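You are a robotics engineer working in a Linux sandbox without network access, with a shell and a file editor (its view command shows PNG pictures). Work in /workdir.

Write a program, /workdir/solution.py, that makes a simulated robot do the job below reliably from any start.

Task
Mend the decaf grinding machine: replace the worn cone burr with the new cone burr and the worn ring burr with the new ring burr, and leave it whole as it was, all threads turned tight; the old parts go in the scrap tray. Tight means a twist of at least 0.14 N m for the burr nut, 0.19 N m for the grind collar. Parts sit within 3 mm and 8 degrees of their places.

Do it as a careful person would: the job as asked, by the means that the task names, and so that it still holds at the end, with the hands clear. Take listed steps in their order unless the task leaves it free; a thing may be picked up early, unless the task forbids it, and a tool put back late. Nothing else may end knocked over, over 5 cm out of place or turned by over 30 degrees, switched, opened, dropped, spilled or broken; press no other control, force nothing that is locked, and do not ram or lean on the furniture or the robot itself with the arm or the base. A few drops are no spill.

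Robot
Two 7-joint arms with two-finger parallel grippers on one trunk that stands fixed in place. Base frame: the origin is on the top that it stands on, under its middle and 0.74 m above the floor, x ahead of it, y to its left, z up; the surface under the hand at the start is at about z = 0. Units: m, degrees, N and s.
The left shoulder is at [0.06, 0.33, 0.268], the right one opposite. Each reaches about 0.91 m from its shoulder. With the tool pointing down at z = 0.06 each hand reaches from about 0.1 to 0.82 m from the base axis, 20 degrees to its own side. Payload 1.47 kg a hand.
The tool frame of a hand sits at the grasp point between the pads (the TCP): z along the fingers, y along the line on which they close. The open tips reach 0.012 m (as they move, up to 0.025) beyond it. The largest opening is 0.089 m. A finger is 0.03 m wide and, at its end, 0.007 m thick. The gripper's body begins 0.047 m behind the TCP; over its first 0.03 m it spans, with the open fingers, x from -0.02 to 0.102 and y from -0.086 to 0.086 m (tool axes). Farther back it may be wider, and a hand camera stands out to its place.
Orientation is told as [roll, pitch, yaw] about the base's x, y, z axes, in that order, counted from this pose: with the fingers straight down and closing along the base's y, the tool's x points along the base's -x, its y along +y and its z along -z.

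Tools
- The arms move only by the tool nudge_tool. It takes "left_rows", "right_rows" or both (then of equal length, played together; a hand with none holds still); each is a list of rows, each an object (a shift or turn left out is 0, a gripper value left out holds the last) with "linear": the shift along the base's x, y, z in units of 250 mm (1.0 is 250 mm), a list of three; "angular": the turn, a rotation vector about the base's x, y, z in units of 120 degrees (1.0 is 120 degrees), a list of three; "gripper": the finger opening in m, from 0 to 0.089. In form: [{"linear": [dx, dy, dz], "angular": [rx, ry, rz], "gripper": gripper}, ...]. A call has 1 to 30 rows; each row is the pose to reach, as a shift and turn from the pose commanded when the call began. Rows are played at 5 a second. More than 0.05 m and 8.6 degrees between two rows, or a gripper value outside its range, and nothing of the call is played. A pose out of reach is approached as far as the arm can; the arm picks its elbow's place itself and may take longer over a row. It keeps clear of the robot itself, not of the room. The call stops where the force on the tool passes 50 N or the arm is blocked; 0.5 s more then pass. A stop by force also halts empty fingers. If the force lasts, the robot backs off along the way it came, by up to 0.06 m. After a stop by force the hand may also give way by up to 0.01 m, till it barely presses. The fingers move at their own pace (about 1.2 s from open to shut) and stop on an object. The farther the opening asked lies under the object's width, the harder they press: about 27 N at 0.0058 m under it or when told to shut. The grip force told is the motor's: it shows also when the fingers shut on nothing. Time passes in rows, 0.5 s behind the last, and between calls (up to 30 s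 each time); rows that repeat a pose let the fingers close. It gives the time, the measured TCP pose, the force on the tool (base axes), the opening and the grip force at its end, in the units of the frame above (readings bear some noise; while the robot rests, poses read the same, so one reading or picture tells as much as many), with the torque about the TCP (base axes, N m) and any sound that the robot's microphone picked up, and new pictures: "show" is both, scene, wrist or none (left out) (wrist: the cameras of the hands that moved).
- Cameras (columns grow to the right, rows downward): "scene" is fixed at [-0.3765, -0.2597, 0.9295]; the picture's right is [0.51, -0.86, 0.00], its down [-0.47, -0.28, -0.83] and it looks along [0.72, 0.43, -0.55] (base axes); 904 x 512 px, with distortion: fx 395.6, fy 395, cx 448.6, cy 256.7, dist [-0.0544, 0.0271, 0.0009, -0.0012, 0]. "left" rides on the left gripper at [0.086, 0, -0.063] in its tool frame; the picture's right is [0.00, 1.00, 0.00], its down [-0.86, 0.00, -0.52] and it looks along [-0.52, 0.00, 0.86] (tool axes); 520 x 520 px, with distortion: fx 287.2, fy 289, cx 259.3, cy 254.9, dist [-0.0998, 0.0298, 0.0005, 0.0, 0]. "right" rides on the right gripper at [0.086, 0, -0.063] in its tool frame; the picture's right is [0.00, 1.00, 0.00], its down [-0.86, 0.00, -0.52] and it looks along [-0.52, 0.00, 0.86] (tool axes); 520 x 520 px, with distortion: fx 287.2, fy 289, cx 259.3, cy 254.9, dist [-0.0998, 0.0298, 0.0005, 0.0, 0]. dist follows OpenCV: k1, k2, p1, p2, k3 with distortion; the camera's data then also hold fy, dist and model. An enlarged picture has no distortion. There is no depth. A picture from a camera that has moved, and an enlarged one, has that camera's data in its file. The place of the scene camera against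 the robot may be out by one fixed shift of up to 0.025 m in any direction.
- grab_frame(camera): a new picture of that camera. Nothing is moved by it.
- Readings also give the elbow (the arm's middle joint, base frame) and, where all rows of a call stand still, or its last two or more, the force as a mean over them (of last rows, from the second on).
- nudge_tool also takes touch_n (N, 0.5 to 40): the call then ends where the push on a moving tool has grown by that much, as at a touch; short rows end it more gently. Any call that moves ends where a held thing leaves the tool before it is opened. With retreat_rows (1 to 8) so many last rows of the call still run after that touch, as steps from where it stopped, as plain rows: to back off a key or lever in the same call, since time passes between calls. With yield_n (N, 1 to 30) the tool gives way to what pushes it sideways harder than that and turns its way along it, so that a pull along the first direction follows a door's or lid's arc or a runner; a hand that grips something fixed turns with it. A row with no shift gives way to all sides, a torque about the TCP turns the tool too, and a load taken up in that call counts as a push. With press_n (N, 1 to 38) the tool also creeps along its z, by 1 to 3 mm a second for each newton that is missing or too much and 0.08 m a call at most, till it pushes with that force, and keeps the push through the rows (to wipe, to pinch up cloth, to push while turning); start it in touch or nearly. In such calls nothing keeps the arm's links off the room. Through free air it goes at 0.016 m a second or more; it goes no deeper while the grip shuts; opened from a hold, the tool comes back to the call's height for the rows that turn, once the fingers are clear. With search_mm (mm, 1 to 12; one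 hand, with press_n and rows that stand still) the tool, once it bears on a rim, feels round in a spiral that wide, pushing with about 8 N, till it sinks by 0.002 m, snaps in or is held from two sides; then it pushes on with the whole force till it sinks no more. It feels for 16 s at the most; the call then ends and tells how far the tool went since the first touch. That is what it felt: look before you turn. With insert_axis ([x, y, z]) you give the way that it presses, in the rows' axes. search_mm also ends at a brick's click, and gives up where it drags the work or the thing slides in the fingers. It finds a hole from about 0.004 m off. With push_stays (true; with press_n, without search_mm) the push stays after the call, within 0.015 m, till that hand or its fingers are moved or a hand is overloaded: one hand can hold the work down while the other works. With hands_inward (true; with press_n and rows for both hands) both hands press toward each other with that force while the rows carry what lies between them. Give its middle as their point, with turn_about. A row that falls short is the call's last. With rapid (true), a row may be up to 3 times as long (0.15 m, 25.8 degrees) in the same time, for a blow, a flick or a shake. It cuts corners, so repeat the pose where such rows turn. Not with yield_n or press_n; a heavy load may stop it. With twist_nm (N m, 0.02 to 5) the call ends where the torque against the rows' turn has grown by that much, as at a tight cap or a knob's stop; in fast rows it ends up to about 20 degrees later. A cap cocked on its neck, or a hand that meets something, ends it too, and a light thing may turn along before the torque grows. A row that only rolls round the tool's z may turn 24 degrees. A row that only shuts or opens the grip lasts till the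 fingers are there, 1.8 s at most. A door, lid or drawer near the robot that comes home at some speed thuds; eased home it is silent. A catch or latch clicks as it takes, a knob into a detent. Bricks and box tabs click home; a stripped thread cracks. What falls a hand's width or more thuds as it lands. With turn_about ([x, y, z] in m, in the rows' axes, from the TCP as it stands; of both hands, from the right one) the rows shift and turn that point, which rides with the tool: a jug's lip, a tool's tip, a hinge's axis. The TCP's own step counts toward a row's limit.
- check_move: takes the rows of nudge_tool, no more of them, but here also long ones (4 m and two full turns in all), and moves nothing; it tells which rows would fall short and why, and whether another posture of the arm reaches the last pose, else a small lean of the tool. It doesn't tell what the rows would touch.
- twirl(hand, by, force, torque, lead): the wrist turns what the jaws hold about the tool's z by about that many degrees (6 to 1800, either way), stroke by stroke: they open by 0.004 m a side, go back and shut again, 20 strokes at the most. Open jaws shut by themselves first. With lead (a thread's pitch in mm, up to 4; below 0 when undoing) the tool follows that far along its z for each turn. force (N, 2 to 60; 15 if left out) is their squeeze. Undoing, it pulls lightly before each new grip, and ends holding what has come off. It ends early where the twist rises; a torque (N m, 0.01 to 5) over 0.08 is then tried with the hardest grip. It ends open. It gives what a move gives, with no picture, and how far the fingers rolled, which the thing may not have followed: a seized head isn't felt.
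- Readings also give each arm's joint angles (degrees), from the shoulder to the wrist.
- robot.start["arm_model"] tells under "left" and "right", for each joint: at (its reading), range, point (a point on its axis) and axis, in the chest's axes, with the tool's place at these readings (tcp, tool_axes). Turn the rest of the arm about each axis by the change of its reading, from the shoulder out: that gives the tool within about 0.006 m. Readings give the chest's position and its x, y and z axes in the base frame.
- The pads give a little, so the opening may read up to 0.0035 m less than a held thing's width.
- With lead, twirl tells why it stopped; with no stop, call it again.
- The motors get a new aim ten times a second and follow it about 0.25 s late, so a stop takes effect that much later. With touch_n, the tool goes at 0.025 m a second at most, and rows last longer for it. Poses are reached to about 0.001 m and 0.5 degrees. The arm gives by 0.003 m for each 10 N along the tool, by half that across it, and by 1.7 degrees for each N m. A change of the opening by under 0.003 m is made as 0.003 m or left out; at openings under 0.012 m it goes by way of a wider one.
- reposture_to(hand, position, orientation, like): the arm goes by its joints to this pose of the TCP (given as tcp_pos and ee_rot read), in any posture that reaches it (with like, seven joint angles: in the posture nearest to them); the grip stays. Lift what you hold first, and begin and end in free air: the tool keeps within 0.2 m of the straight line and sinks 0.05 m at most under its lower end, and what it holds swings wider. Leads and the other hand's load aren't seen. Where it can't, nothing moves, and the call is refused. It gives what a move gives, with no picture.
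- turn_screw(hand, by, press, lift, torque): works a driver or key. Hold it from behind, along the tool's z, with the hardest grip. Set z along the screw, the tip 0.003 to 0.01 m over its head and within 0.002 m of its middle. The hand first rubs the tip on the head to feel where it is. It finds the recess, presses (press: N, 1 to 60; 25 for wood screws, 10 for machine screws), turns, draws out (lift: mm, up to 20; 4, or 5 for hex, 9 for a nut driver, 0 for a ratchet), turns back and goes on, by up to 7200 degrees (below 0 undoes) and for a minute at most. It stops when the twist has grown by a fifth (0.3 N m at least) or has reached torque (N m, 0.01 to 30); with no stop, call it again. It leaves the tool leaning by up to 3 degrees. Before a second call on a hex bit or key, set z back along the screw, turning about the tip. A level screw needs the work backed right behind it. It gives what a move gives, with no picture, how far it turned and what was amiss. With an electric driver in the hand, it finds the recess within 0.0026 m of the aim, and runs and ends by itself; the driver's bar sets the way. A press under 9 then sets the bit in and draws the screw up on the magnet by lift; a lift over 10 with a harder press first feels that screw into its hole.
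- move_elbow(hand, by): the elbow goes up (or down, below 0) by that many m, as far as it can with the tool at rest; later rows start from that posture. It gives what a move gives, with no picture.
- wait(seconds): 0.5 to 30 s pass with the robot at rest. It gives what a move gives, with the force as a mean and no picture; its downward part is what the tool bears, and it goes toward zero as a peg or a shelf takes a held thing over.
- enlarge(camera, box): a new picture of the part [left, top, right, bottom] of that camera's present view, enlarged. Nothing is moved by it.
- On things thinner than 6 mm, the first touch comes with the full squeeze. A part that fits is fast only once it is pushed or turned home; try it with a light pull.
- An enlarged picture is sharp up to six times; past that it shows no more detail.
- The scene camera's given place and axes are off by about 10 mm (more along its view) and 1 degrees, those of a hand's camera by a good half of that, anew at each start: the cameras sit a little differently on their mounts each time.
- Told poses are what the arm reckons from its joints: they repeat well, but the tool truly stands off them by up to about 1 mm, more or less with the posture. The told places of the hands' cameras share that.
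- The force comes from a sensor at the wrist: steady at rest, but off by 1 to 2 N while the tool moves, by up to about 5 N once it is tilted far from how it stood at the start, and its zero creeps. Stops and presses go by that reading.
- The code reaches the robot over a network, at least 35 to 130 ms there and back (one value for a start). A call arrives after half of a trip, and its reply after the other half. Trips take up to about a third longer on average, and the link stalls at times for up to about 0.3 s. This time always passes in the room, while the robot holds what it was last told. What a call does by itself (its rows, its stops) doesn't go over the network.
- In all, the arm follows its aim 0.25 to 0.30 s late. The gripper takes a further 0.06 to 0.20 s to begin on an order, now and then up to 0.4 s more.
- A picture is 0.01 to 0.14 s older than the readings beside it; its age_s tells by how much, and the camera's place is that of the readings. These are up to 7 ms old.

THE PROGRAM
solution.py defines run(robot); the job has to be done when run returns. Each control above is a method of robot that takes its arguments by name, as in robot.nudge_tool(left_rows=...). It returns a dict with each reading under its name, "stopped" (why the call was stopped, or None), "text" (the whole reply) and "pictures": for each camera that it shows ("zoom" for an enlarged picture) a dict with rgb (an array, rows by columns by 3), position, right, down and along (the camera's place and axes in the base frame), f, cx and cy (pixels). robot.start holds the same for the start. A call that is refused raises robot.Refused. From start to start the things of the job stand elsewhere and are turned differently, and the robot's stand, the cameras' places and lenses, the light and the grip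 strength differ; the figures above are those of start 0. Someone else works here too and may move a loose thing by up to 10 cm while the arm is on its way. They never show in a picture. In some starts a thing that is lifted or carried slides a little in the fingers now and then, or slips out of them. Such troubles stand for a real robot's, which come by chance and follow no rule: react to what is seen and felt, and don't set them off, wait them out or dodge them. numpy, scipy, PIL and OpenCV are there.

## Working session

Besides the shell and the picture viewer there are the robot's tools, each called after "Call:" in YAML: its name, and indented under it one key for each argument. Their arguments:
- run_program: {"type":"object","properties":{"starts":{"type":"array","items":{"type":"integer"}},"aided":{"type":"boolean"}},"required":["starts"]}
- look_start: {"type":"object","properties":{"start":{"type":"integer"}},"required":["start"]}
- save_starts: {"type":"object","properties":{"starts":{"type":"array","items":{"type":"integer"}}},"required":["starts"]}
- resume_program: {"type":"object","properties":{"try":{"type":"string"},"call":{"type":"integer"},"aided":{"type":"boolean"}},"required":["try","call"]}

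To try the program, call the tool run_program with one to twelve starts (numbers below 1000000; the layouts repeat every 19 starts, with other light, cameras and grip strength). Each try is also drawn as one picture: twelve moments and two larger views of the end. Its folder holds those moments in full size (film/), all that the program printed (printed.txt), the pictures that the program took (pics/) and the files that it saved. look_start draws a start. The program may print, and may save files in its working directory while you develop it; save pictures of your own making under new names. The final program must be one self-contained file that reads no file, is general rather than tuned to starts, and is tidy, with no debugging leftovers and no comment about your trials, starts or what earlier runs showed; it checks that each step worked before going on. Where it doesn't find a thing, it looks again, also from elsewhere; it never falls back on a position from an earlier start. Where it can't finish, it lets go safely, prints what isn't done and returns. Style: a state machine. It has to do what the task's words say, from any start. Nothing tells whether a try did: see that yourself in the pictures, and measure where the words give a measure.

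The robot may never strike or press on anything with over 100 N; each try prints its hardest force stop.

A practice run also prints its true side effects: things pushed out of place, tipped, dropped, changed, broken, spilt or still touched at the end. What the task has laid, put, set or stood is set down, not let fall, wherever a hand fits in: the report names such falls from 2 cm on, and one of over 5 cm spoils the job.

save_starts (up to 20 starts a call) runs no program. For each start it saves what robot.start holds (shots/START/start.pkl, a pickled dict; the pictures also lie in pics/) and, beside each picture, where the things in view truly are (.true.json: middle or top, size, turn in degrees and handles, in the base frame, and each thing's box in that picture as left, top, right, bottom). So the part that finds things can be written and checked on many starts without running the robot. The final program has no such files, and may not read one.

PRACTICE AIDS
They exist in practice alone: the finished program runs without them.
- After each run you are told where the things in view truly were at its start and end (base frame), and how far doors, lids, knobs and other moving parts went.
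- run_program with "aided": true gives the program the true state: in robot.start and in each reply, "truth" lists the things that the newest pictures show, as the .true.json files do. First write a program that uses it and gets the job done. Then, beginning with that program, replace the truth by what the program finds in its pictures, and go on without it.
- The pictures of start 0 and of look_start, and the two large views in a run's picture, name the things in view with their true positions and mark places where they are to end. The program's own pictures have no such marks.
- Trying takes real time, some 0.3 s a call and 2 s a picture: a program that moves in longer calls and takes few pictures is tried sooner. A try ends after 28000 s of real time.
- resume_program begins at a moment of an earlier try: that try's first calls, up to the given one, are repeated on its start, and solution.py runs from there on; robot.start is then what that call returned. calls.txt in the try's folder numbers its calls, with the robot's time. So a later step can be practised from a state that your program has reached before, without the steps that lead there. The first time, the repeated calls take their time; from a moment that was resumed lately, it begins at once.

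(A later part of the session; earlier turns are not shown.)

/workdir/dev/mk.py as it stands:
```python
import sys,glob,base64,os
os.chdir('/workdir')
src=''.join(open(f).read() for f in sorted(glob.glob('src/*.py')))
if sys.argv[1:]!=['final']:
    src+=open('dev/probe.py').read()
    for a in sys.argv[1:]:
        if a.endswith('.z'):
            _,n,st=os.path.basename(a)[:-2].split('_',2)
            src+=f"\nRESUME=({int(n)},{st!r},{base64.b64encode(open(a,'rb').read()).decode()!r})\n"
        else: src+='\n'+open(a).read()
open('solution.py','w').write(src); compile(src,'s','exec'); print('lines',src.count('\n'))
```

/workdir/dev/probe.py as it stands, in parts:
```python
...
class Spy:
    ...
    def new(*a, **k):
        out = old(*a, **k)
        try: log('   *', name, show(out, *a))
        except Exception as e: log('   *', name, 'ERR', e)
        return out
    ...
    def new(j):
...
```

```bash
cd /workdir; sed -n 1,360p src/d_job.py
```

```text
# ------------------------------------------------------------------------------ the job

class Job:
    """The state machine. Each state is a method that gives the next state, or None at the end."""

    def __init__(self, robot):
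        self.robot = robot
        self.arms = {side: Arm(robot, side) for side in SIDE}
        self.parts = make_parts()
        self.map = TableMap()
        self.steps, self.undone = list(STEPS), []
        self.axis = None                    # of the machine's shaft
        self.part = self.side = self.goal = None        # of the present step
        self.arm = self.arms['right']       # the one at work
        self.hold = self.offset = 0.0       # how the part sits in the hand: under the TCP, and beside it
        self.grip = (0.0, 0)                # the hand's yaw and lean at the grasp
        self.first_seen = None              # the hold as the camera saw it at the grasp
        self.tries, self.bad_grips = Counter(), []

    def run(self):
        state = self.survey
        while state:
            try:
                state = state()
            except Dropped:
                state = self.recover
            except (Hindered, self.robot.Refused) as error:
                print(f'Hindered: {error}')
                state = self.back_off
            except Failure as error:
                print(f'Stopped: {error}.')
                state = self.give_up

    def count(self, what, limit):
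        """Counts a try within the present step, and ends the step when there have been too many."""
        self.tries[what] += 1
        if self.tries[what] > limit:
            raise Failure(f'could not {what}' + (f' the {self.part.name}' if self.part else ''))

    # -------------------------------------------------------------------------- places

    def fitted(self, name):
        return self.parts[name].place == 'machine'

    @property
    def square(self):
        """Whether the part was gripped upright, from straight above."""
        return self.part.pose == 'upright' and not self.grip[1]

    @property
    def clear_z(self):
        """The height at which the hand may cross the table."""
        if self.fitted('hopper') or self.parts['hopper'].pose == 'unknown':
            return 0.31
        return max(TRAVEL_Z, 0.2 + self.hold) if self.arm.holding else TRAVEL_Z

    def stand_by(self, arm):
        arm.travel(np.array([0.26, 0.52 * SIDE[arm.side], 0.42]), 180 * SIDE[arm.side], self.clear_z)

    def use(self, side):
        if self.arm.side != side:
            self.stand_by(self.arm)
            self.arm, self.bad_grips = self.arms[side], []

    def other_parts(self):
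        return [part for part in self.parts.values()
                if part is not self.part and part.place in ('loose', 'scrap') and part.xy is not None]

    def yaws(self, xy):
        return self.arm.middle_yaw(xy) + np.linspace(-SWING, SWING, 21)

    def look_margin(self, xy, yaw, inward=0.012):
        """How well the hand can stand to look down on a place: within reach, and over the table."""
        place = self.arm.under_camera(xy, yaw, inward)
        hand = hand_points(0.089, yaw, 0)
        ahead = place[..., 0] + hand[hand[:, 2] < 0.05, 0].max()
        return np.minimum(self.arm.reach_margin(place, self.clear_z, yaw), self.map.front + 0.03 - ahead)

    def look_yaws(self, xy, wish, inward=0.012):
        """Yaws for looking down on a place: the good ones first, and of those the nearest to a wish."""
        return sorted(self.yaws(xy),
                      key=lambda yaw: 1e-5 * abs(yaw - wish) - min(self.look_margin(xy, yaw, inward), 0.01))

    def room(self, points, yaw, lean):
        """The room round the open hand, for one place of the TCP or many. The end of its reach counts as a wall."""
        hand = points[..., None, :] + hand_points(self.part.opening, yaw, lean)
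        wrist = points[..., :2] - 0.2 * tool_axes(yaw, lean)[:2, 2]
        return np.minimum(self.map.clearance(hand, self.other_parts()).min(-1),
                          self.arm.reach_margin(wrist, 0.0, yaw) + 0.01)

    def choose_grip(self):
        """The yaw and lean for gripping the loose part, or None. Grips that let it be righted come first."""
        arm, part = self.arm, self.part
        yaws = self.yaws(part.xy)
        if part.pose == 'lying':
            yaws = np.degrees(np.arctan2(part.heading[1], part.heading[0])) + 180 * np.arange(-3, 4)
            yaws = yaws[np.abs(yaws - arm.middle_yaw(part.xy)) < SWING + 15]
        options = []
        for yaw in yaws:
            ease = 0.3 * min(self.look_margin(part.xy, yaw), 0.01) - 1e-5 * abs(yaw - arm.yaw)
            for lean in LEANS:
                room = self.room(part.grip_point(yaw, lean), yaw, lean)
                rights = self.goal != 'scrap' and part.righting_lean(yaw, lean) != lean and room > 0.004
                if room > -0.003 and not any(abs(yaw - bad[0]) < 25 and lean == bad[1] for bad in self.bad_grips):
                    score = min(room, 0.02) + ease + 0.1 * rights - 0.02 * bool(lean) - 2e-4 * abs(lean)
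                    options.append((score, yaw, lean))
        for _, yaw, lean in sorted(options, reverse=True)[:60]:
            if arm.reaches(part.grip_point(yaw, lean), yaw, lean, self.clear_z):
                return yaw, lean
        return None

    def choose_place(self, places, foot, leans, least=0.0):
        """The place and the yaw that leave most room for the held part, and for the hand at each lean; or None."""
        arm = self.arm
        floor = self.map.clearance(at(places, foot), self.other_parts()) - self.part.radius - 0.012
        options = []
        for yaw in SIDE[arm.side] * np.arange(0, 450, 15.0):
            open_ = (np.abs(yaw - arm.middle_yaw(places)) <= SWING) & (floor > least)
            if open_.any():
                room = np.min([floor[open_], self.look_margin(places[open_], yaw) + 0.02]
                              + [self.room(at(places[open_], foot + 0.028), yaw, lean) for lean in leans], axis=0)
                options.append((room.max(), yaw, tuple(places[open_][room.argmax()])))
        for room, yaw, xy in sorted(options, reverse=True):
            if room > least and all(arm.reaches(at(xy, foot + 0.028), yaw, lean, self.clear_z) for lean in leans):
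                return np.array(xy), yaw
        return None

    def parking_place(self):
        """A place on the table that was seen bare just now, with the hand's yaw and lean for setting down there."""
        arm, part = self.arm, self.part
        places = self.map.POINTS[::3, ::3].reshape(-1, 2)
        places = places[np.all([hand.reach_margin(places, TRAVEL_Z) > 0.01 for hand in (arm, self.arms[self.side])]
                               + [tray.inside(places) < 0 for tray in self.map.trays.values()], axis=0)]
        lean = part.righting_lean(*self.grip)
        ends_upright = part.pose in ('upright', 'unknown') or part.pose == 'lying' and lean != self.grip[1]
        next_grips = {0} if ends_upright or self.goal == 'scrap' else {-30, 50}
        for leans in ({lean} | next_grips, {lean, 0}):
            for _ in range(4):
                choice = self.choose_place(places, 0.0, leans)
                if not choice:
                    break
                self.hover(*choice, 0.05)
                self.map.add(arm.look(), renew=(choice[0], part.radius + 0.02))
                places = places[np.linalg.norm(places - choice[0], axis=1) > 0.02]
                choice = self.choose_place(choice[0][None], 0.0, leans, least=-0.004)
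                if choice:
                    return *choice, lean, 0.0
        raise Failure(f'there is no room on the table for the {part.name}')

    def scrap_place(self):
        """A free place toward one end of the scrap tray, which is looked for anew."""
        last = self.map.trays.get('scrap')
        for place in self.search_places(last.xy if last else [0.3, -0.3]):
            self.hover(place, self.arm.yaw, 0.07)
            tray = self.map.add(self.arm.look()).get('scrap')
            if tray:
                places = grid(tray.xy, 0.06, 0.004).reshape(-1, 2)
                places = places[(tray.inside(places) > 0) & (np.abs((places - tray.xy) @ tray.along) > 0.02)]
                for lean in self.grip[1] + np.array([0, -10, 10]):
                    choice = self.choose_place(places, TRAY_FLOOR, [lean], least=-0.008)
                    if choice:
                        return *choice, lean, TRAY_FLOOR
        raise Failure('no place was found in the scrap tray')

    def search_places(self, xy):
        """That place, and then places all over the table that the arm reaches, the nearest first."""
        places = np.array([(x, y) for x in (0.13, 0.3) for y in np.linspace(-0.6, 0.6, 9)])
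        places = sorted(places[self.arm.reach_margin(places, self.clear_z) > -0.04], key=lambda p: distance(p, xy))
        return [np.asarray(xy)] + places

    # -------------------------------------------------------------------------- looking

    def hover(self, xy, wish, inward=0.012, low=False):
        """Brings the camera over a place, or as near to it as the arm reaches."""
        arm = self.arm
        home = np.array([0.28, 0.1 * SIDE[arm.side]])
        for yaw in self.look_yaws(xy, wish, inward):
            place, z = arm.under_camera(xy, yaw, inward), self.clear_z
            while arm.reach_margin(place, z) < -0.01:
                place = place + 0.05 * (home - place)
            if low and abs(yaw - wish) < 20 and z == TRAVEL_Z and self.room(at(place, 0.15), yaw, 0) > 0.01:
                z = 0.15
            if arm.reaches(at(place, z), yaw, 0, self.clear_z):
                return arm.travel(at(place, z), yaw, self.clear_z)
        raise Hindered(f'the {arm.side} hand found no way to look')

    def calibrate(self, arm):
        """Finds how the hand's camera sits on its mount, from views of the lid all round."""
        radius, z = self.parts['hopper'].pattern(self.parts['hopper'].seat)[0]
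        sizes = [[(radius * scale, z)] for scale in np.arange(0.9, 1.12, 0.015)]
        pictures, sightings, misses = [], [], []
        for turn, high, aside in ((-110, 1, 0), (-110, 0, 0), (-40, 0, 0.02), (-20, 1, -0.035),
                                  (20, 1, 0.035), (40, 0, -0.02), (110, 0, 0), (110, 1, 0)):
            yaw = arm.middle_yaw(self.axis) + turn
            place = arm.under_camera(self.axis, yaw, 0.02) + aside * hand_axes(yaw)[1]
            ceiling = np.sqrt(max(0.7 ** 2 - distance(place, SHOULDER[arm.side]) ** 2, 0))
            arm.move(at(place, np.clip(ceiling, 0.32, 0.46 if high else 0.32)), yaw, rest=1)
            view = arm.zoom(at(self.axis, z), 0.046)
            pictures.append(view.picture)
            rim = find_rim(view, sizes, self.axis, 0.022, band=0.001)
            if rim and rim.quality > 0.4:
                sightings.append((view.picture, rim))
                arm.mount, self.axis, misses = solve_mount(sightings, z, radius)
        for _ in range(2):
            rims = [find_rim(View(picture, arm.mount), [[(radius, z)]], self.axis, 0.003, band=0.001)
                    for picture in pictures]
            sightings = [(picture, rim) for picture, rim in zip(pictures, rims) if rim and rim.quality > 0.45]
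            if len(sightings) < 7:
                return False
            arm.mount, self.axis, misses = solve_mount(sightings, z, radius)
        return max(misses) < 0.001

    def machine_pattern(self):
        """The circles that the machine shows from above, as far as it is built."""
        hopper, collar, nut = (self.parts[name] for name in ('hopper', 'grind collar', 'burr nut'))
        if self.fitted('hopper'):
            return hopper.pattern(hopper.foot)
        return [nut.pattern(nut.foot)[0] if self.fitted('burr nut') else SHAFT_TOP,
                collar.pattern(collar.foot)[0] if self.fitted('grind collar') else SEAT_RIM]

    def sight_machine(self, wish):
        """Measures the machine's axis with the working hand. Looks farther afield if it has been moved."""
        pattern = self.machine_pattern()
        for place in self.search_places(self.axis):
            self.hover(self.axis, wish)
            view = self.arm.zoom(at(self.axis, pattern[0][1]), 0.04)
            for circles in (pattern, pattern[::-1]):
                rim = find_rim(view, [circles], self.axis, 0.01)
                if rim and rim.quality > 0.6:
                    self.axis = rim.xy
                    return
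            self.hover(place, wish, 0.07)
            view = self.arm.look()
            rim = find_rim(view, [pattern], place, 0.15)
            if rim:
                self.axis = rim.xy
                self.map.add(view, renew=(self.axis, 0.13))
        raise Failure('the grinder was not found')

    def sight_outline(self, view, near, reach, avoid=()):
        """Looks for the loose part by its outline alone, whichever way up it is."""
        part = self.part
        points = grid(near, reach + part.radius + part.height, 0.001 if reach > 0.05 else 0.0005)
        mask = self.map.strange(view, points, part.foot + part.radius, self.other_parts())
        return find_outline(part, mask, points, within(points, near, reach, avoid))

    def sight_part(self, wish):
        """Measures where a loose part is, on what, and which way up. Tells whether it is there."""
        part = self.part
        known = part.pose == 'upright'
        self.hover(part.xy, wish, low=known)
        view = self.arm.zoom(at(part.xy, part.foot + part.rims[0][1]), part.radius + (0.016 if known else 0.04))
        around = part.xy + (part.radius + np.array([0.008, 0.01, 0.012]))[:, None, None] * circle(60)
        tint = view.tint(around, 0.0)
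        part.foot = TRAY_FLOOR if (is_blue(*tint) | is_red(*tint)).mean() > 0.5 else 0.0
        xy, heading = not known and self.sight_outline(view, part.xy, 0.025) or (part.xy, None)
        if heading is not None:
            part.pose, part.xy, part.heading = 'lying', xy, heading
            return True
        rims = {pose: find_rim(view, [part.pattern(part.foot, pose)], xy, 0.01, least=0.45 if known else 0.6)
                for pose in (['upright'] if known else ['upright', 'inverted'])}
        poses = [pose for pose, rim in rims.items() if rim and rim.quality > 0.55]
        if poses:
            part.pose = max(poses, key=lambda pose: rims[pose].score)
            part.xy = rims[part.pose].xy
        return bool(poses)

    def look_round(self):
        """Looks for the loose part with the working hand, first where it should be and then all over the table."""
        arm, part = self.arm, self.part
        avoid = [(other.xy, other.radius) for other in self.other_parts()]
        last = part.xy
        for place in self.search_places(last):
            self.hover(place, arm.yaw, 0.07)
            self.map.add(arm.look())
            view = arm.zoom(at(place, 0.03), 0.13)
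            rim = find_rim(view, [part.pattern(0.0), part.pattern(TRAY_FLOOR)], place, 0.115, avoid)
            outline = part.pose != 'upright' and self.sight_outline(view, place, 0.115, avoid)
            for part.xy in ([outline[0]] if outline else []) + ([rim.xy] if rim else []):
                if self.sight_part(arm.yaw):
                    return True
        part.xy = last
        return False

    def seen_in_hand(self):
        """The height of the TCP over the held part's foot as the camera sees it, or None."""
        arm, part = self.arm, self.part
        (radius, height), ahead = part.rims[0], hand_axes(arm.yaw)[0]
        top = arm.position[2] - part.hold + height
        xy = arm.position[:2] + self.offset * ahead
        view = arm.zoom(at(xy, top - 0.008), part.radius + 0.02)
        slides = np.arange(-0.003, height - part.hold + tip_reach(part.width) - 0.002, 0.0015)
        rim = find_rim(view, [[(radius, top - slide)] for slide in slides], xy, 0.008, least=0.35)
        if not rim:
            return None
        camera = view.position
        z = camera[2] - (camera[2] - rim.z) * ((camera[:2] - xy) @ ahead) / ((camera[:2] - rim.xy) @ ahead)
        return arm.position[2] - z + height

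    def sight_held(self):
        """Measures whether the part has slid in the fingers. Tells whether it is still to be seen there."""
        if self.first_seen is None:
            return True
        seen = self.seen_in_hand() or self.seen_in_hand()
        if seen and abs(seen - self.first_seen) > 0.001 + 0.05 * self.part.radius:
            self.hold, self.first_seen = self.hold + seen - self.first_seen, seen
        return bool(seen)

    # -------------------------------------------------------------------------- handling

    def close_on(self, target, yaw, lean, above, opening):
        """Comes down round the part, by feel from the height `above` on, and grips it. Tells whether that worked."""
        arm, part = self.arm, self.part
        self.grip, self.first_seen = (yaw, lean), None
        if lean or abs(yaw - arm.yaw) > 20:
            arm.rise(self.clear_z)
        arm.go(at(target, arm.aim[2]), yaw, grip=opening)
        arm.set_lean(lean)
        arm.go(at(target, min(above, arm.aim[2])), rest=1)
        if not arm.feel(target[2], push=4, step=0.004):
            arm.shut()
            self.hold = arm.position[2] - part.foot
            held = 0.8 * part.width < arm.gap < 2 * part.radius + 0.014
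            if self.square:
                self.offset = float(hand_axes(yaw)[0] @ (target - arm.position)[:2])
                self.first_seen = self.seen_in_hand()
                held = abs(arm.gap - part.width) < 0.004 and abs((self.first_seen or self.hold) - self.hold) < 0.004
            if held:
                return True
            arm.release(opening)
        arm.rise(self.clear_z)
        return False

    def put_down(self, xy, yaw, lean, foot):
        """Lowers the held part until it is borne, and lets go of it."""
        arm, part = self.arm, self.part
        level = self.square and not lean
        arm.travel(at(xy, foot + (self.hold + 0.03 if level else 0.12)), yaw, self.clear_z, lean)
        if level:
            self.sight_held()
        if not arm.feel(foot + self.hold + 0.004, step=0.003 if level else 0.002):
            arm.feel(foot + 0.012, push=2 if level else 3)
        if arm.position[2] > foot + self.hold + (0.015 if level else 0.04):
            raise Hindered(f'something is in the way of the {part.name}')
        arm.release(min(arm.gap + 0.014, 0.089))
        part.place, part.foot, part.pose = 'loose', foot, 'upright' if level else 'unknown'
        part.xy = (arm.position + 0.015 * tool_axes(yaw, lean)[:, 2])[:2]
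        arm.rise(self.clear_z)
        self.bad_grips.clear()

    def feel_in(self, middle):
        """Lowers the held part at and round a place until it sinks in. Tells whether it did."""
        arm, part = self.arm, self.part
        target = part.start or part.seat
        home = target + 0.4 * min(part.entry - target, 0.01)
        places = list(middle + np.r_[[(0, 0)], 0.0009 * circle(6)[[0, 3, 1, 4, 2, 5]], 0.0019 * circle(11)])
        touches = []
        while places:
            arm.go(at(places.pop(0), part.entry + self.hold + 0.003), rest=2)
            for _ in range(2):
```

```bash
cd /workdir; sed -n 360,700p src/d_job.py
```

```text
            for _ in range(2):
                arm.feel(target + part.hold - 0.004)
                if not home < arm.position[2] - self.hold < part.entry - 0.004:
                    break
            if arm.position[2] - self.hold < home:
                return True
            # Its foot can't be stopped above the entry: a higher touch shows that it has slid in the fingers.
            self.hold = max(self.hold, arm.position[2] - part.entry)
            touches = sorted(touches + [arm.position], key=lambda touch: touch[2])
            if touches[0][2] - self.hold < home:
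                places.insert(0, touches.pop(0))
            arm.go(at(arm.aim, part.entry + self.hold + 0.003))
        return False

    def centre(self):
        """Lets the hand go to where the gripped part has drawn it, so that it doesn't push the machine."""
        arm = self.arm
        closing = hand_axes(arm.yaw)[1]
        self.axis = self.axis + closing * (closing @ (arm.position[:2] - self.axis))
        if abs(closing @ arm.force[:2]) > 4:
            arm.go(at(arm.position, arm.aim[2]), rest=1)

    def regrip(self, yaw):
        """Takes a new grip on a part in the machine."""
        arm, part = self.arm, self.part
        arm.release(part.width + 0.012)
        arm.move(at(self.axis, part.foot + part.hold), yaw, turn=22, rest=1)
        self.hold, self.offset = part.hold, 0.0
        arm.shut()
        if abs(arm.gap - part.width) > 0.006:
            raise Dropped
        self.centre()

    def stroke(self, yaw, turn=22, **options):
        """Turns the gripped part along its thread; a rising yaw undoes. Tells whether the twist stopped it."""
        arm, part = self.arm, self.part
        begin = arm.yaw
        foot = float(np.clip(part.foot + part.pitch * (yaw - begin) / 360, part.seat, part.start + 0.001))
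        stopped = arm.move(arm.aim + [0, 0, foot - part.foot], yaw, turn=turn, **options) or ''
        part.foot += (foot - part.foot) * (arm.yaw - begin) / (yaw - begin)
        if stopped not in ('', 'out of reach') and 'torque grew' not in stopped:
            raise Hindered(f'the {part.name} would not turn: {stopped}')
        return 'torque grew' in stopped

    # -------------------------------------------------------------------------- states

    def survey(self):
        """Finds the grinder and the trays, calibrates both cameras and maps the bare table."""
        self.count('find the grinder', 3)
        self.axis = None
        pictures = {}
        for arm in self.arms.values():
            self.stand_by(arm)
            pictures[arm] = [arm.look().picture]
        hopper = self.parts['hopper']
        for arm in self.arms.values():
            side = SIDE[arm.side]
            for k, place in enumerate(([0.28, 0.17 * side], [0.26, -0.02 * side], [0.2, 0.3 * side])):
                if k and self.axis is not None:
                    break
                arm.go(at(place, 0.48), 180 * side)
                view = arm.look()
                pictures[arm].append(view.picture)
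                if self.axis is None:
                    self.axis = find_lid(view, hopper.seat + hopper.rims[0][1])
            if self.axis is None or not self.calibrate(arm):
                arm.mount = np.zeros(6)
                self.stand_by(arm)
                return self.survey
            pictures[arm].append(arm.look().picture)
            self.stand_by(arm)
        for arm, taken in pictures.items():
            for picture in reversed(taken):
                self.map.add(View(picture, arm.mount, arm.white))
        return self.next_step

    def next_step(self):
        if not self.steps:
            return self.finish
        name, self.side, self.goal = self.steps[0]
        self.part = self.parts[name]
        self.use(self.side)
        self.tries.clear()
        self.bad_grips.clear()
        return self.fetch

    def step_done(self):
        self.steps.pop(0)
        return self.next_step

    def fetch(self):
        if self.part.place == 'machine':
            return self.grasp
        return self.search if self.part.xy is None or self.part.pose == 'unknown' else self.pick_up

    def search(self):
        """Looks for a loose part with both hands; if it was taken to stand upright, then also for it any way up."""
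        part = self.part
        self.count('find', 8)
        if part.xy is None:
            spares = self.map.trays.get('spares')
            part.xy = spares.xy if spares else np.array([0.3, 0.33])
        for side in sorted(SIDE, key=lambda side: side != self.arm.side):
            self.use(side)
            if self.look_round():
                return self.pick_up
        if part.pose == 'upright':
            part.pose = 'unknown'
            return self.search
        return self.grope

    def grope(self):
        """A part that fell and is nowhere to be seen may lie askew in the machine's mouth. Feels for it there."""
        self.use(self.side)
        arm, part = self.arm, self.part
        part.pose, part.foot = 'unknown', part.seat
        target = at(self.axis, part.seat + 0.015 + tip_reach(part.width))
        for turn in (0, 90, 45, -45, -90) if self.tries['keep hold of'] else ():
            arm.travel(at(target, self.clear_z), arm.middle_yaw(self.axis) + turn, self.clear_z)
            if self.close_on(target, arm.yaw, 0, part.seat + part.height + 0.06, 0.089):
                self.hold += 0.01
                if not arm.feel(target[2] + 0.03, push=6, step=0.002):
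                    return self.lift
                arm.release(0.089)
        raise Failure(f'the {part.name} was not found')

    def pick_up(self):
        """Grips a loose part. If this hand can't get at it, the other one tries."""
        part = self.part
        self.count('pick up', 14)
        grip = self.choose_grip()
        if not grip:
            self.count('get at', 2)
            self.use('left' if self.arm.side == 'right' else 'right')
            return self.pick_up
        if part.pose == 'upright' and not self.sight_part(grip[0]):
            return self.search
        target = part.grip_point(*grip)
        roomy = part.pose == 'upright' and not grip[1] and self.room(target + [0, 0, 0.02], *grip) > 0.008
        if self.close_on(target, *grip, part.top + 0.035 if roomy else 0.2, part.opening):
            return self.lift
        self.bad_grips.append(grip)
        return self.pick_up if part.pose == 'upright' else self.search

    def grasp(self):
        """Grips a part that is in the machine."""
        self.use(self.side)
        arm, part = self.arm, self.part
        self.count('grasp', 8)
        yaw = arm.swing(self.axis)[0] if part.pitch else self.look_yaws(self.axis, arm.yaw)[0]
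        self.sight_machine(yaw)
        held = self.close_on(at(self.axis, part.foot + part.hold), yaw, 0, part.top + 0.035, part.opening)
        return self.loosen if held else self.grasp

    def loosen(self):
        """Unscrews the gripped part, stroke by stroke, until it gives to a light pull, and draws it out."""
        arm, part = self.arm, self.part
        least, most = arm.swing(self.axis)
        self.centre()
        while part.pitch and (part.foot < part.start - 1.5 * part.pitch or arm.is_fast()):
            self.count('unscrew', 40)
            if arm.yaw > least + 30:
                self.regrip(least)
            self.stroke(most)
        if part.pitch:
            self.first_seen = self.seen_in_hand()
        arm.holding = True
        if arm.feel(part.entry + self.hold + 0.003, push=5, step=0.002):
            self.count('free', 4)
            arm.go(at(arm.aim, part.foot + self.hold))
            self.regrip(least)
            if part.pitch:
                self.stroke(most)
            return self.loosen
        return self.lift

    def lift(self):
        """Raises the part to the carrying height, and sees that it has come along."""
        arm, part = self.arm, self.part
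        arm.holding, part.place = True, 'hand'
        arm.rise(self.clear_z)
        if not self.sight_held():
            arm.feel(part.foot + self.hold, step=0.003)
            raise Dropped
        arm.rise(self.clear_z)
        return self.insert if self.goal == 'machine' and self.square and arm.side == self.side else self.set_down

    def set_down(self):
        """Sets the held part in the scrap tray or on a bare place of the table, and looks how it has come to rest."""
        arm, part = self.arm, self.part
        self.count('set down', 10)
        self.put_down(*self.scrap_place() if self.goal == 'scrap' and arm.side == self.side else self.parking_place())
        if not self.sight_part(arm.yaw):
            return self.search
        if self.goal == 'scrap':
            done = part.foot == TRAY_FLOOR and self.map.trays['scrap'].inside(part.xy) > 0.01
        else:
            done = self.goal == 'loose' and part.pose == 'upright'
        if done:
            part.place = self.goal
            return self.step_done
        self.use(self.side)
        return self.pick_up

    def insert(self):
        """Brings the held part over the machine's axis and lowers it in. Failing that, takes a new grip on it."""
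        arm, part = self.arm, self.part
        self.count('insert', 6)
        yaw = arm.swing(self.axis)[1] if part.pitch else self.look_yaws(self.axis, arm.yaw)[0]
        self.sight_machine(yaw)
        middle = self.axis - self.offset * hand_axes(yaw)[0]
        arm.go(at(middle, arm.aim[2]), yaw)
        arm.go(at(middle, part.entry + self.hold + 0.02))
        self.sight_held()
        if self.feel_in(middle):
            return self.screw if part.pitch else self.let_go
        arm.rise(self.clear_z)
        return self.set_down

    def screw(self):
        """Starts the thread, makes sure that it has caught, runs the part down it and tightens it."""
        arm, part = self.arm, self.part
        least, most = arm.swing(self.axis)
        twist = part.tight + 0.08
        part.foot = part.start
        arm.go(arm.position - [0, 0, 0.0005])
        self.stroke(least, turn=12)
        arm.holding, part.place = False, 'machine'
        caught = False
        while not caught or part.foot > part.seat + 1.3 * part.pitch:
            self.regrip(most)
            if self.stroke(least, twist_nm=twist + 0.1) and part.foot < part.start - part.pitch:
                break
            caught = caught or arm.is_fast()
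            if not caught and part.foot < part.start - 2 * part.pitch:
                return self.lift
        stops = 0
        for _ in range(12):
            self.regrip(min(most, least + 230))
            stops = stops + 1 if self.stroke(max(least, arm.yaw - 170), turn=6, twist_nm=twist) else 0
            if stops == 2:
                return self.let_go
        return self.loosen

    def let_go(self):
        """Opens the hand and feels whether the part's top is as low as it is when the part is home."""
        arm, part = self.arm, self.part
        arm.release(part.opening)
        part.place = 'machine'
        top = part.height + tip_reach(part.probe)
        arm.go(at(self.axis, part.seat + top + 0.012))
        arm.set_fingers(part.probe)
        for _ in range(2):
            touched = arm.feel(part.seat + top - 0.005)
            excess = arm.position[2] - top - part.seat
            if excess < 0.002:
                break
        arm.rise(self.clear_z)
        if not touched:
            raise Dropped
        part.foot = part.seat if excess < 0.002 else part.seat + excess
        return self.step_done if excess < 0.002 else self.grasp

    def recover(self):
        """The part has left the fingers. Looks whether it sits in the machine; if not, it has to be searched for."""
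        arm, part = self.arm, self.part
        print(f'The {part.name} has slipped out of the fingers.')
        part.place, part.pose, part.xy, part.foot = 'loose', 'unknown', arm.position[:2], 0.0
        arm.release(part.opening)
        self.count('keep hold of', 5)
        if distance(part.xy, self.axis) < 0.12:
            self.hover(self.axis, arm.yaw)
            view = arm.zoom(at(self.axis, 0.17), 0.05)
            levels = np.arange(part.seat, (part.start or part.seat) + 0.002, 0.003)
            rim = find_rim(view, [part.pattern(foot) for foot in levels], self.axis, 0.003, least=0.6)
            if rim and rim.quality > 0.6:
                part.place, part.pose, part.foot = 'machine', 'upright', part.start or part.seat
        return self.fetch

    def back_off(self):
        """A move was hindered. Goes up into free air and takes up the step again, in another way if it can."""
        arm = self.arm
        self.count('move freely with' if self.part else 'move freely', 4)
        if not self.part:
            return self.survey
        if arm.holding:
            return self.lift
        self.bad_grips.append(self.grip)
        arm.release(self.part.opening)
        arm.rise(self.clear_z)
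        return self.fetch

    def give_up(self):
        """The present step can't be done. Sets down what the hand holds; a lost worn part holds nothing else up."""
        arm, part = self.arm, self.part
        troubles = (Failure, Hindered, Dropped, self.robot.Refused)
        with suppress(*troubles):
            if arm.holding:
                self.put_down(*self.parking_place())
        with suppress(*troubles):
            if arm.holding:
                arm.feel(0.012, step=0.003)
            arm.release(min(arm.gap + 0.02, 0.089))
        last = 1 if self.goal == 'scrap' and part.place != 'machine' else len(self.steps)
        self.undone, self.steps = self.undone + self.steps[:last], self.steps[last:]
        return self.next_step

    def finish(self):
        for arm in self.arms.values():
            with suppress(Hindered, self.robot.Refused):
                self.stand_by(arm)
        for name, _, goal in self.undone:
            print('Not done:', GOALS[goal].format(name))
        if not self.undone:
            print('The grinder has its new burrs and is whole again.')


def run(robot):
    Job(robot).run()
```

```bash
cd /workdir; python3 dev/mk.py; ls runs | tail -5
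```

```text
lines 1423
029_start5
029_start6
029_start7
029_start8
029_start9
```

Call:
run_program:
  starts: [18,20,21]
  aided: true

```text
start 18: the program ran to its end; ended at 492 s after 334 calls; force stops 0; side effects: none; picture: runs/030_start18/film.png
truly, at the start (base frame, m): decaf grinder middle [0.27, 0.0, 0.087], turned -107.0 degrees; new cone burr middle [0.305, 0.439, 0.018], turned -93.0 degrees; new ring burr middle [0.301, 0.371, 0.017], turned -93.0 degrees; dose hopper middle [0.291, -0.007, 0.197], turned -107.0 degrees; hopper lid middle [0.291, -0.007, 0.233], turned -107.0 degrees; catch cup middle [0.228, 0.012, 0.042], turned -107.0 degrees; grind collar middle [0.291, -0.007, 0.161], turned -107.0 degrees; burr scrap tray top [0.301, -0.215, 0.006], turned -95.0 degrees; burr change leaflet middle [0.581, -0.017, 0.293], turned -96.0 degrees
truly, at the end (base frame, m): decaf grinder middle [0.27, 0.0, 0.087], turned -107.0 degrees; new cone burr middle [0.291, -0.007, 0.152], turned -90.0 degrees; new ring burr middle [0.301, 0.371, 0.017], turned -93.0 degrees; dose hopper middle [0.289, 0.182, 0.03], turned 0.0 degrees; hopper lid middle [0.289, 0.182, 0.066], turned 0.0 degrees; catch cup middle [0.228, 0.012, 0.042], turned -107.0 degrees; burr nut middle [0.289, 0.068, 0.01], turned 14.0 degrees; grind collar middle [0.134, 0.111, 0.018], turned -110.0 degrees; worn cone burr middle [0.309, -0.179, 0.018], turned -100.0 degrees; worn ring burr middle [0.297, -0.236, 0.017], turned -124.0 degrees; burr scrap tray top [0.301, -0.215, 0.006], turned -95.0 degrees; red napkin middle [0.264, -0.483, 0.018], its own corners [[0.197, -0.399, 0.005], [0.176, -0.56, 0.005], [0.356, -0.543, 0.005], [0.324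, -0.399, 0.005]], 33% lying open; orange t-shirt middle [0.313, 0.654, 0.036], its own corners (two of the hem, then the upper outer ends) [[0.258, 0.572, 0.006], [0.249, 0.738, 0.013], [0.286, 0.705, 0.015], [0.309, 0.623, 0.005]], the middle of its top edge [0.322, 0.714, 0.009], 19% lying open; linen basket middle [0.266, -0.485, 0.018], turned -90.0 degrees; laundry basket middle [0.306, 0.648, 0.023], turned -90.0 degrees; spares tray middle [0.302, 0.401, 0.008], turned -93.0 degrees
The burr nut has slipped out of the fingers.
The burr nut has slipped out of the fingers.
Stopped: could not get at the burr nut.
Not done: fit the burr nut
Not done: fit the new ring burr
Not done: fit the grind collar
Not done: fit the hopper

start 20: the program ran to its end; ended at 837 s after 524 calls; force stops 0; side effects: none; picture: runs/030_start20/film.png
truly, at the start (base frame, m): decaf grinder middle [0.219, 0.2, 0.087], turned -103.0 degrees; new cone burr middle [0.301, 0.508, 0.018], turned -90.0 degrees; new ring burr middle [0.301, 0.44, 0.017], turned -90.0 degrees; dose hopper middle [0.24, 0.195, 0.197], turned -103.0 degrees; hopper lid middle [0.24, 0.195, 0.233], turned -103.0 degrees; catch cup middle [0.176, 0.209, 0.042], turned -103.0 degrees; grind collar middle [0.24, 0.195, 0.161], turned -103.0 degrees; burr scrap tray top [0.301, -0.2, 0.006], turned -84.0 degrees; burr change leaflet middle [0.571, -0.097, 0.293], turned -87.0 degrees; spares tray middle [0.301, 0.47, 0.008], turned -90.0 degrees
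truly, at the end (base frame, m): decaf grinder middle [0.219, 0.2, 0.087], turned -103.0 degrees; new cone burr middle [0.24, 0.195, 0.152], turned -107.0 degrees; new ring burr middle [0.241, 0.195, 0.151], turned -110.0 degrees; dose hopper middle [0.241, 0.195, 0.197], turned -49.0 degrees; hopper lid middle [0.241, 0.195, 0.233], turned -49.0 degrees; catch cup middle [0.176, 0.21, 0.042], turned -103.0 degrees; burr nut middle [0.241, 0.195, 0.172], turned -109.0 degrees; grind collar middle [0.241, 0.195, 0.161], turned 72.0 degrees; worn cone burr middle [0.312, -0.235, 0.018], turned -39.0 degrees; worn ring burr middle [0.296, -0.18, 0.017], turned -101.0 degrees; burr scrap tray top [0.301, -0.2, 0.006], turned -84.0 degrees; red napkin middle [0.264, -0.433, 0.018], its own corners [[0.197, -0.35, 0.005], [0.176, -0.51, 0.005], [0.356, -0.494, 0.005], [0.324, -0.349, 0.005]], 33% lying open; spares tray middle [0.301, 0.47, 0.008], turned -90.0 degrees; linen basket middle [0.266, -0.435, 0.018], turned -90.0 degrees; orange t-shirt middle [0.313, 0.704, 0.036], its own corners (two of the hem, then the upper outer ends) [[0.258, 0.622, 0.006], [0.25, 0.788, 0.013], [0.287, 0.755, 0.015], [0.309, 0.673, 0.005]], the middle of its top edge [0.322, 0.764, 0.009], 19% lying open; laundry basket middle [0.306, 0.698, 0.023], turned -90.0 degrees
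The grinder has its new burrs and is whole again.

start 21: the program ran to its end; ended at 785 s after 478 calls; force stops 0; side effects: none; picture: runs/030_start21/film.png
truly, at the start (base frame, m): decaf grinder middle [0.199, 0.12, 0.087], turned -51.0 degrees; new cone burr middle [0.251, 0.408, 0.018], turned -90.0 degrees; new ring burr middle [0.251, 0.34, 0.017], turned -90.0 degrees; dose hopper middle [0.216, 0.134, 0.197], turned -51.0 degrees; hopper lid middle [0.216, 0.134, 0.233], turned -51.0 degrees; catch cup middle [0.165, 0.093, 0.042], turned -51.0 degrees; grind collar middle [0.216, 0.134, 0.161], turned -51.0 degrees; burr scrap tray top [0.251, -0.31, 0.006], turned -90.0 degrees; burr change leaflet middle [0.54, -0.184, 0.293], turned -91.0 degrees; cupping bowl middle [0.73, 0.01, 0.191], turned -90.0 degrees; cupping bowl middle [0.73, 0.115, 0.191], turned -90.0 degrees; bench brush middle [0.7, -0.18, 0.167], turned -82.0 degrees; spares tray middle [0.251, 0.37, 0.008], turned -90.0 degrees
truly, at the end (base frame, m): decaf grinder middle [0.199, 0.12, 0.087], turned -52.0 degrees; new cone burr middle [0.217, 0.134, 0.152], turned -107.0 degrees; new ring burr middle [0.216, 0.134, 0.151], turned -130.0 degrees; dose hopper middle [0.217, 0.133, 0.197], turned 46.0 degrees; hopper lid middle [0.217, 0.133, 0.233], turned 46.0 degrees; catch cup middle [0.165, 0.093, 0.042], turned -52.0 degrees; burr nut middle [0.216, 0.134, 0.172], turned 8.0 degrees; grind collar middle [0.216, 0.134, 0.161], turned 2.0 degrees; worn cone burr middle [0.285, -0.261, 0.018], turned -176.0 degrees; worn ring burr middle [0.255, -0.293, 0.017], turned -118.0 degrees; burr scrap tray top [0.255, -0.307, 0.006], turned -92.0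 degrees; orange t-shirt middle [0.263, 0.604, 0.036], its own corners (two of the hem, then the upper outer ends) [[0.208, 0.522, 0.006], [0.199, 0.688, 0.013], [0.236, 0.655, 0.015], [0.259, 0.573, 0.005]], the middle of its top edge [0.272, 0.664, 0.009], 19% lying open; red napkin middle [0.214, -0.533, 0.018], its own corners [[0.147, -0.449, 0.005], [0.126, -0.61, 0.005], [0.306, -0.593, 0.005], [0.274, -0.449, 0.005]], 33% lying open; linen basket middle [0.216, -0.535, 0.018], turned -90.0 degrees; laundry basket middle [0.256, 0.598, 0.023], turned -90.0 degrees; spares tray middle [0.251, 0.37, 0.008], turned -90.0 degrees
The grinder has its new burrs and is whole again.
```

```bash
cd /workdir; grep -n "^==\|^!!\|PRINT" runs/030_start18/log.txt | tail -25; awk '/== insert burr nut/{f=1} f' runs/030_start18/log.txt | cut -c1-230 | head -130
```

```text
438:== let_go new cone burr (after call 281, 419s)
445:== pick_up burr nut (after call 287, 431s)
461:== lift burr nut (after call 297, 445s)
463:!! Dropped 
464:== recover burr nut (after call 298, 448s)
465:PRINT The burr nut has slipped out of the fingers.
467:== search burr nut (after call 299, 449s)
482:== pick_up burr nut (after call 307, 454s)
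491:== lift burr nut (after call 314, 470s)
493:== set_down burr nut (after call 315, 473s)
501:!! Dropped 
502:== recover burr nut (after call 321, 478s)
503:PRINT The burr nut has slipped out of the fingers.
505:== search burr nut (after call 322, 480s)
517:== pick_up burr nut (after call 329, 483s)
520:== pick_up burr nut (after call 330, 488s)
523:== pick_up burr nut (after call 331, 489s)
525:!! Failure could not get at the burr nut
526:PRINT Stopped: could not get at the burr nut.
527:== give_up burr nut (after call 331, 489s)
529:== finish burr nut (after call 332, 491s)
532:PRINT Not done: fit the burr nut
533:PRINT Not done: fit the new ring burr
534:PRINT Not done: fit the grind collar
535:PRINT Not done: fit the hopper
```

```bash
cd /workdir; sed -n 445,535p runs/030_start18/log.txt | cut -c1-260; ls runs/030_start18/pics | tail -12;  ls runs/030_start18/snap* | tail
```

```text
== pick_up burr nut (after call 287, 431s)
  #288 check_move r 
   * choose_grip yaw -111 lean 0 room 26
  #289 check_move r 
  #290 436s mv r  p=254.9,194.6,249.8 r=0.0,-0.2,-110.5 F=-0.1,-0.2,-0.1 Tz=0.01 g=34.9 
  #291 439s mv r  p=254.9,195.5,150.2 r=0.0,-0.2,-110.5 F=-0.2,-0.3,-0.1 Tz=0.0 g=34.9 
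  #292 enlarge r 
   * find_rim 285.9,269.4 z=15 r=7.07 q=1.00 s=0.88
   * sight_part True 285.9,269.4 foot 0.0 upright [true 287.0,268.0,8.0 tilt 0]
  #293 440s mv r  p=285.6,269.3,149.9 r=0.1,-0.4,-110.5 F=-0.4,-0.1,0.0 Tz=0.01 g=43.9 
  #294 441s mv r  p=285.5,269.0,50.2 r=0.0,-0.2,-110.5 F=-0.2,-0.4,-0.2 Tz=0.02 g=43.9 
  #295 443s mv r {'touch_n': 4} p=285.4,268.9,27.4 r=-0.1,-0.2,-110.5 F=-0.2,-0.2,-0.3 Tz=0.0 g=43.9 
  #296 445s mv r  p=285.3,268.9,27.3 r=-0.1,-0.2,-110.5 F=-0.4,-0.2,-0.3 Tz=0.01 g=20.9 
  #297 enlarge r 
   * find_rim 284.3,266.7 z=14 r=7.25 q=0.98 s=0.86
   * seen_in_hand burr nut 25.8 true x,y=-0.6,1.0 hold=27.3 tilt=0 believed off=0.7 hold=27.3
== lift burr nut (after call 297, 445s)
  #298 448s mv r  p=285.6,269.1,242.1 r=0.0,-0.2,-110.5 F=-0.7,-0.2,-0.2 Tz=0.01 g=0.0 stopped in row 11 (right hand): the held thing left the tool heard: thud
!! Dropped 
== recover burr nut (after call 298, 448s)
PRINT The burr nut has slipped out of the fingers.
  #299 449s mv r  p=285.6,269.3,242.2 r=0.0,-0.2,-110.5 F=-0.5,0.0,-0.4 Tz=0.02 g=43.6 
== search burr nut (after call 299, 449s)
  #300 check_move r 
  #301 450s mv r  p=285.6,269.2,250.1 r=0.0,-0.1,-110.6 F=-0.5,0.1,-0.2 Tz=0.0 g=43.6 
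  #302 451s mv r  p=274.8,250.9,250.1 r=0.0,-0.1,-110.5 F=-0.1,-0.5,0.1 Tz=0.01 g=43.6 
  #303 grab_frame r 
  #304 enlarge r 
   * find_rim 224.3,292.0 z=21 r=7.38 q=0.47 s=0.80
   * find_outline None
  #305 check_move r 
  #306 454s mv r  p=239.4,213.6,249.9 r=0.0,0.2,-76.9 F=-1.1,0.1,-0.1 Tz=0.01 g=43.6 
  #307 enlarge r 
   * find_outline ('224.8,292.5', None)
   * find_rim None
   * find_rim 225.1,292.8 z=15 r=10.02 q=1.00 s=0.92
   * sight_part True 225.1,292.8 foot 0.0 inverted [true 226.0,292.0,8.0 tilt 179]
== pick_up burr nut (after call 307, 454s)
  #308 check_move r 
   * choose_grip yaw -49 lean 35 room 11
  #309 455s mv r  p=228.0,290.2,249.8 r=0.0,-0.2,-48.9 F=-0.3,-0.2,-0.2 Tz=0.02 g=43.6 
  #310 458s mv r  p=226.7,289.8,248.9 r=-0.3,35.0,-49.1 F=0.1,-0.6,-0.3 Tz=-0.01 g=43.6 
  #311 459s mv r  p=227.1,290.4,199.3 r=-0.3,35.1,-49.1 F=0.0,-0.6,-0.2 Tz=-0.02 g=43.6 
  #312 466s mv r {'touch_n': 4} p=227.3,290.4,81.6 r=-0.3,35.1,-49.1 F=-0.8,-0.7,-0.3 Tz=-0.08 g=43.6 
  #313 469s mv r {'touch_n': 4} p=226.8,289.9,30.6 r=-0.3,35.1,-49.1 F=-0.3,-0.6,-0.1 Tz=-0.05 g=43.6 
  #314 470s mv r  p=227.2,290.4,31.6 r=-0.2,35.1,-49.1 F=-0.1,-1.1,2.6 Tz=0.0 g=20.9 
== lift burr nut (after call 314, 470s)
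  #315 473s mv r  p=227.5,290.2,249.5 r=-0.2,35.0,-49.0 F=0.4,-0.6,-0.2 Tz=-0.01 g=20.9 
== set_down burr nut (after call 315, 473s)
  #316 check_move r 
  #317 check_move r 
  #318 check_move r 
   * choose_place ('156.0,-140.0 yaw -45.0 room 15', {-30, 35, 50})
  #319 check_move r 
  #320 476s mv r  p=227.6,290.1,249.8 r=0.1,-0.2,-49.1 F=-0.4,-0.2,-0.5 Tz=0.01 g=20.9 
  #321 478s mv r  p=216.3,151.4,249.0 r=0.3,-0.1,-39.3 F=-0.5,-0.1,-0.5 Tz=0.01 g=0.0 stopped in row 7 (right hand): the held thing left the tool heard: thud
!! Dropped 
== recover burr nut (after call 321, 478s)
PRINT The burr nut has slipped out of the fingers.
  #322 480s mv r  p=216.8,151.2,249.0 r=0.3,-0.1,-39.4 F=-0.3,-0.2,0.0 Tz=0.02 g=43.6 
== search burr nut (after call 322, 480s)
  #323 check_move r 
  #324 481s mv r  p=230.0,136.1,249.7 r=-0.1,0.1,-37.9 F=-0.4,0.3,0.1 Tz=0.01 g=43.6 
  #325 grab_frame r 
  #326 enlarge r 
   * find_rim 288.0,71.2 z=21 r=7.08 q=0.45 s=0.64
   * find_outline ('293.3,69.4', -5)
  #327 check_move r 
  #328 483s mv r  p=354.5,19.0,249.9 r=0.1,0.3,-36.5 F=-0.5,0.0,-0.1 Tz=0.01 g=43.6 
  #329 enlarge r 
   * find_outline ('289.8,69.9', -80)
   * sight_part True 289.8,69.9 foot 0.0 lying [true 289.0,68.0,10.0 tilt 88]
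== pick_up burr nut (after call 329, 483s)
   * choose_grip None
  #330 488s mv r  p=260.7,-519.8,420.5 r=0.3,-0.1,-180.0 F=-0.5,-0.3,0.2 Tz=0.02 g=43.6 
== pick_up burr nut (after call 330, 488s)
   * choose_grip None
  #331 489s mv l  p=259.6,520.6,420.0 r=0.4,0.0,-179.9 F=0.4,-0.2,0.3 Tz=0.0 g=13.3 
== pick_up burr nut (after call 331, 489s)
   * choose_grip None
!! Failure could not get at the burr nut
PRINT Stopped: could not get at the burr nut.
== give_up burr nut (after call 331, 489s)
  #332 491s mv r  p=260.7,-519.8,420.5 r=0.3,0.0,-180.0 F=-0.1,-0.2,0.1 Tz=0.02 g=63.7 
== finish burr nut (after call 332, 491s)
  #333 492s mv l  p=259.6,520.6,420.0 r=0.4,0.0,-179.9 F=0.2,-0.3,0.1 Tz=0.01 g=13.3 
  #334 492s mv r  p=260.7,-519.8,420.5 r=0.3,0.0,-180.0 F=-0.3,-0.2,0.3 Tz=0.01 g=63.7 
PRINT Not done: fit the burr nut
PRINT Not done: fit the new ring burr
PRINT Not done: fit the grind collar
PRINT Not done: fit the hopper
345_right.json
345_right.png
346_zoom.json
346_zoom.png
349_zoom.json
349_zoom.png
368_right.json
368_right.png
369_zoom.json
369_zoom.png
372_zoom.json
372_zoom.png
runs/030_start18/snap_287_pick_up.z
runs/030_start18/snap_298_recover.z
runs/030_start18/snap_299_search.z
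runs/030_start18/snap_307_pick_up.z
runs/030_start18/snap_315_set_down.z
runs/030_start18/snap_321_recover.z
runs/030_start18/snap_322_search.z
runs/030_start18/snap_329_pick_up.z
runs/030_start18/snap_330_pick_up.z
runs/030_start18/snap_331_pick_up.z
```

```bash
cd /workdir; cat dev/mont.py | head -30; python3 - <<'E'
from PIL import Image
fs=['345_right','346_zoom','349_zoom','368_right','369_zoom','372_zoom']
W=Image.new('RGB',(1500,1000))
for i,f in enumerate(fs):
    W.paste(Image.open(f'runs/030_start18/pics/{f}.png').convert('RGB').resize((500,500)),((i%3)*500,(i//3)*500))
W.save('tmp/a.png')
E
```

```text
import sys,cv2,glob,numpy as np
# mont.py run size cols pattern...
run=glob.glob(f'runs/{sys.argv[1]}*')[0]; size=int(sys.argv[2]); cols=int(sys.argv[3])
fs=[]
for p in sys.argv[4:]: fs+=sorted(glob.glob(f'{run}/pics/{p}*.png') or glob.glob(f'{run}/{p}*.png'))
ims=[]
for f in fs:
    im=cv2.imread(f); h,w=im.shape[:2]; k=size/max(h,w)
    im=cv2.resize(im,None,fx=k,fy=k,interpolation=cv2.INTER_AREA); c=np.zeros((size,size,3),np.uint8); c[:im.shape[0],:im.shape[1]]=im[:size,:size]
    cv2.putText(c,f.split('/')[-1][:-4],(3,14),0,0.5,(0,255,255),1); ims.append(c)
while len(ims)%cols: ims.append(ims[0]*0)
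cv2.imwrite('tmp/a.png',np.vstack([np.hstack(ims[i:i+cols]) for i in range(0,len(ims),cols)]))
```

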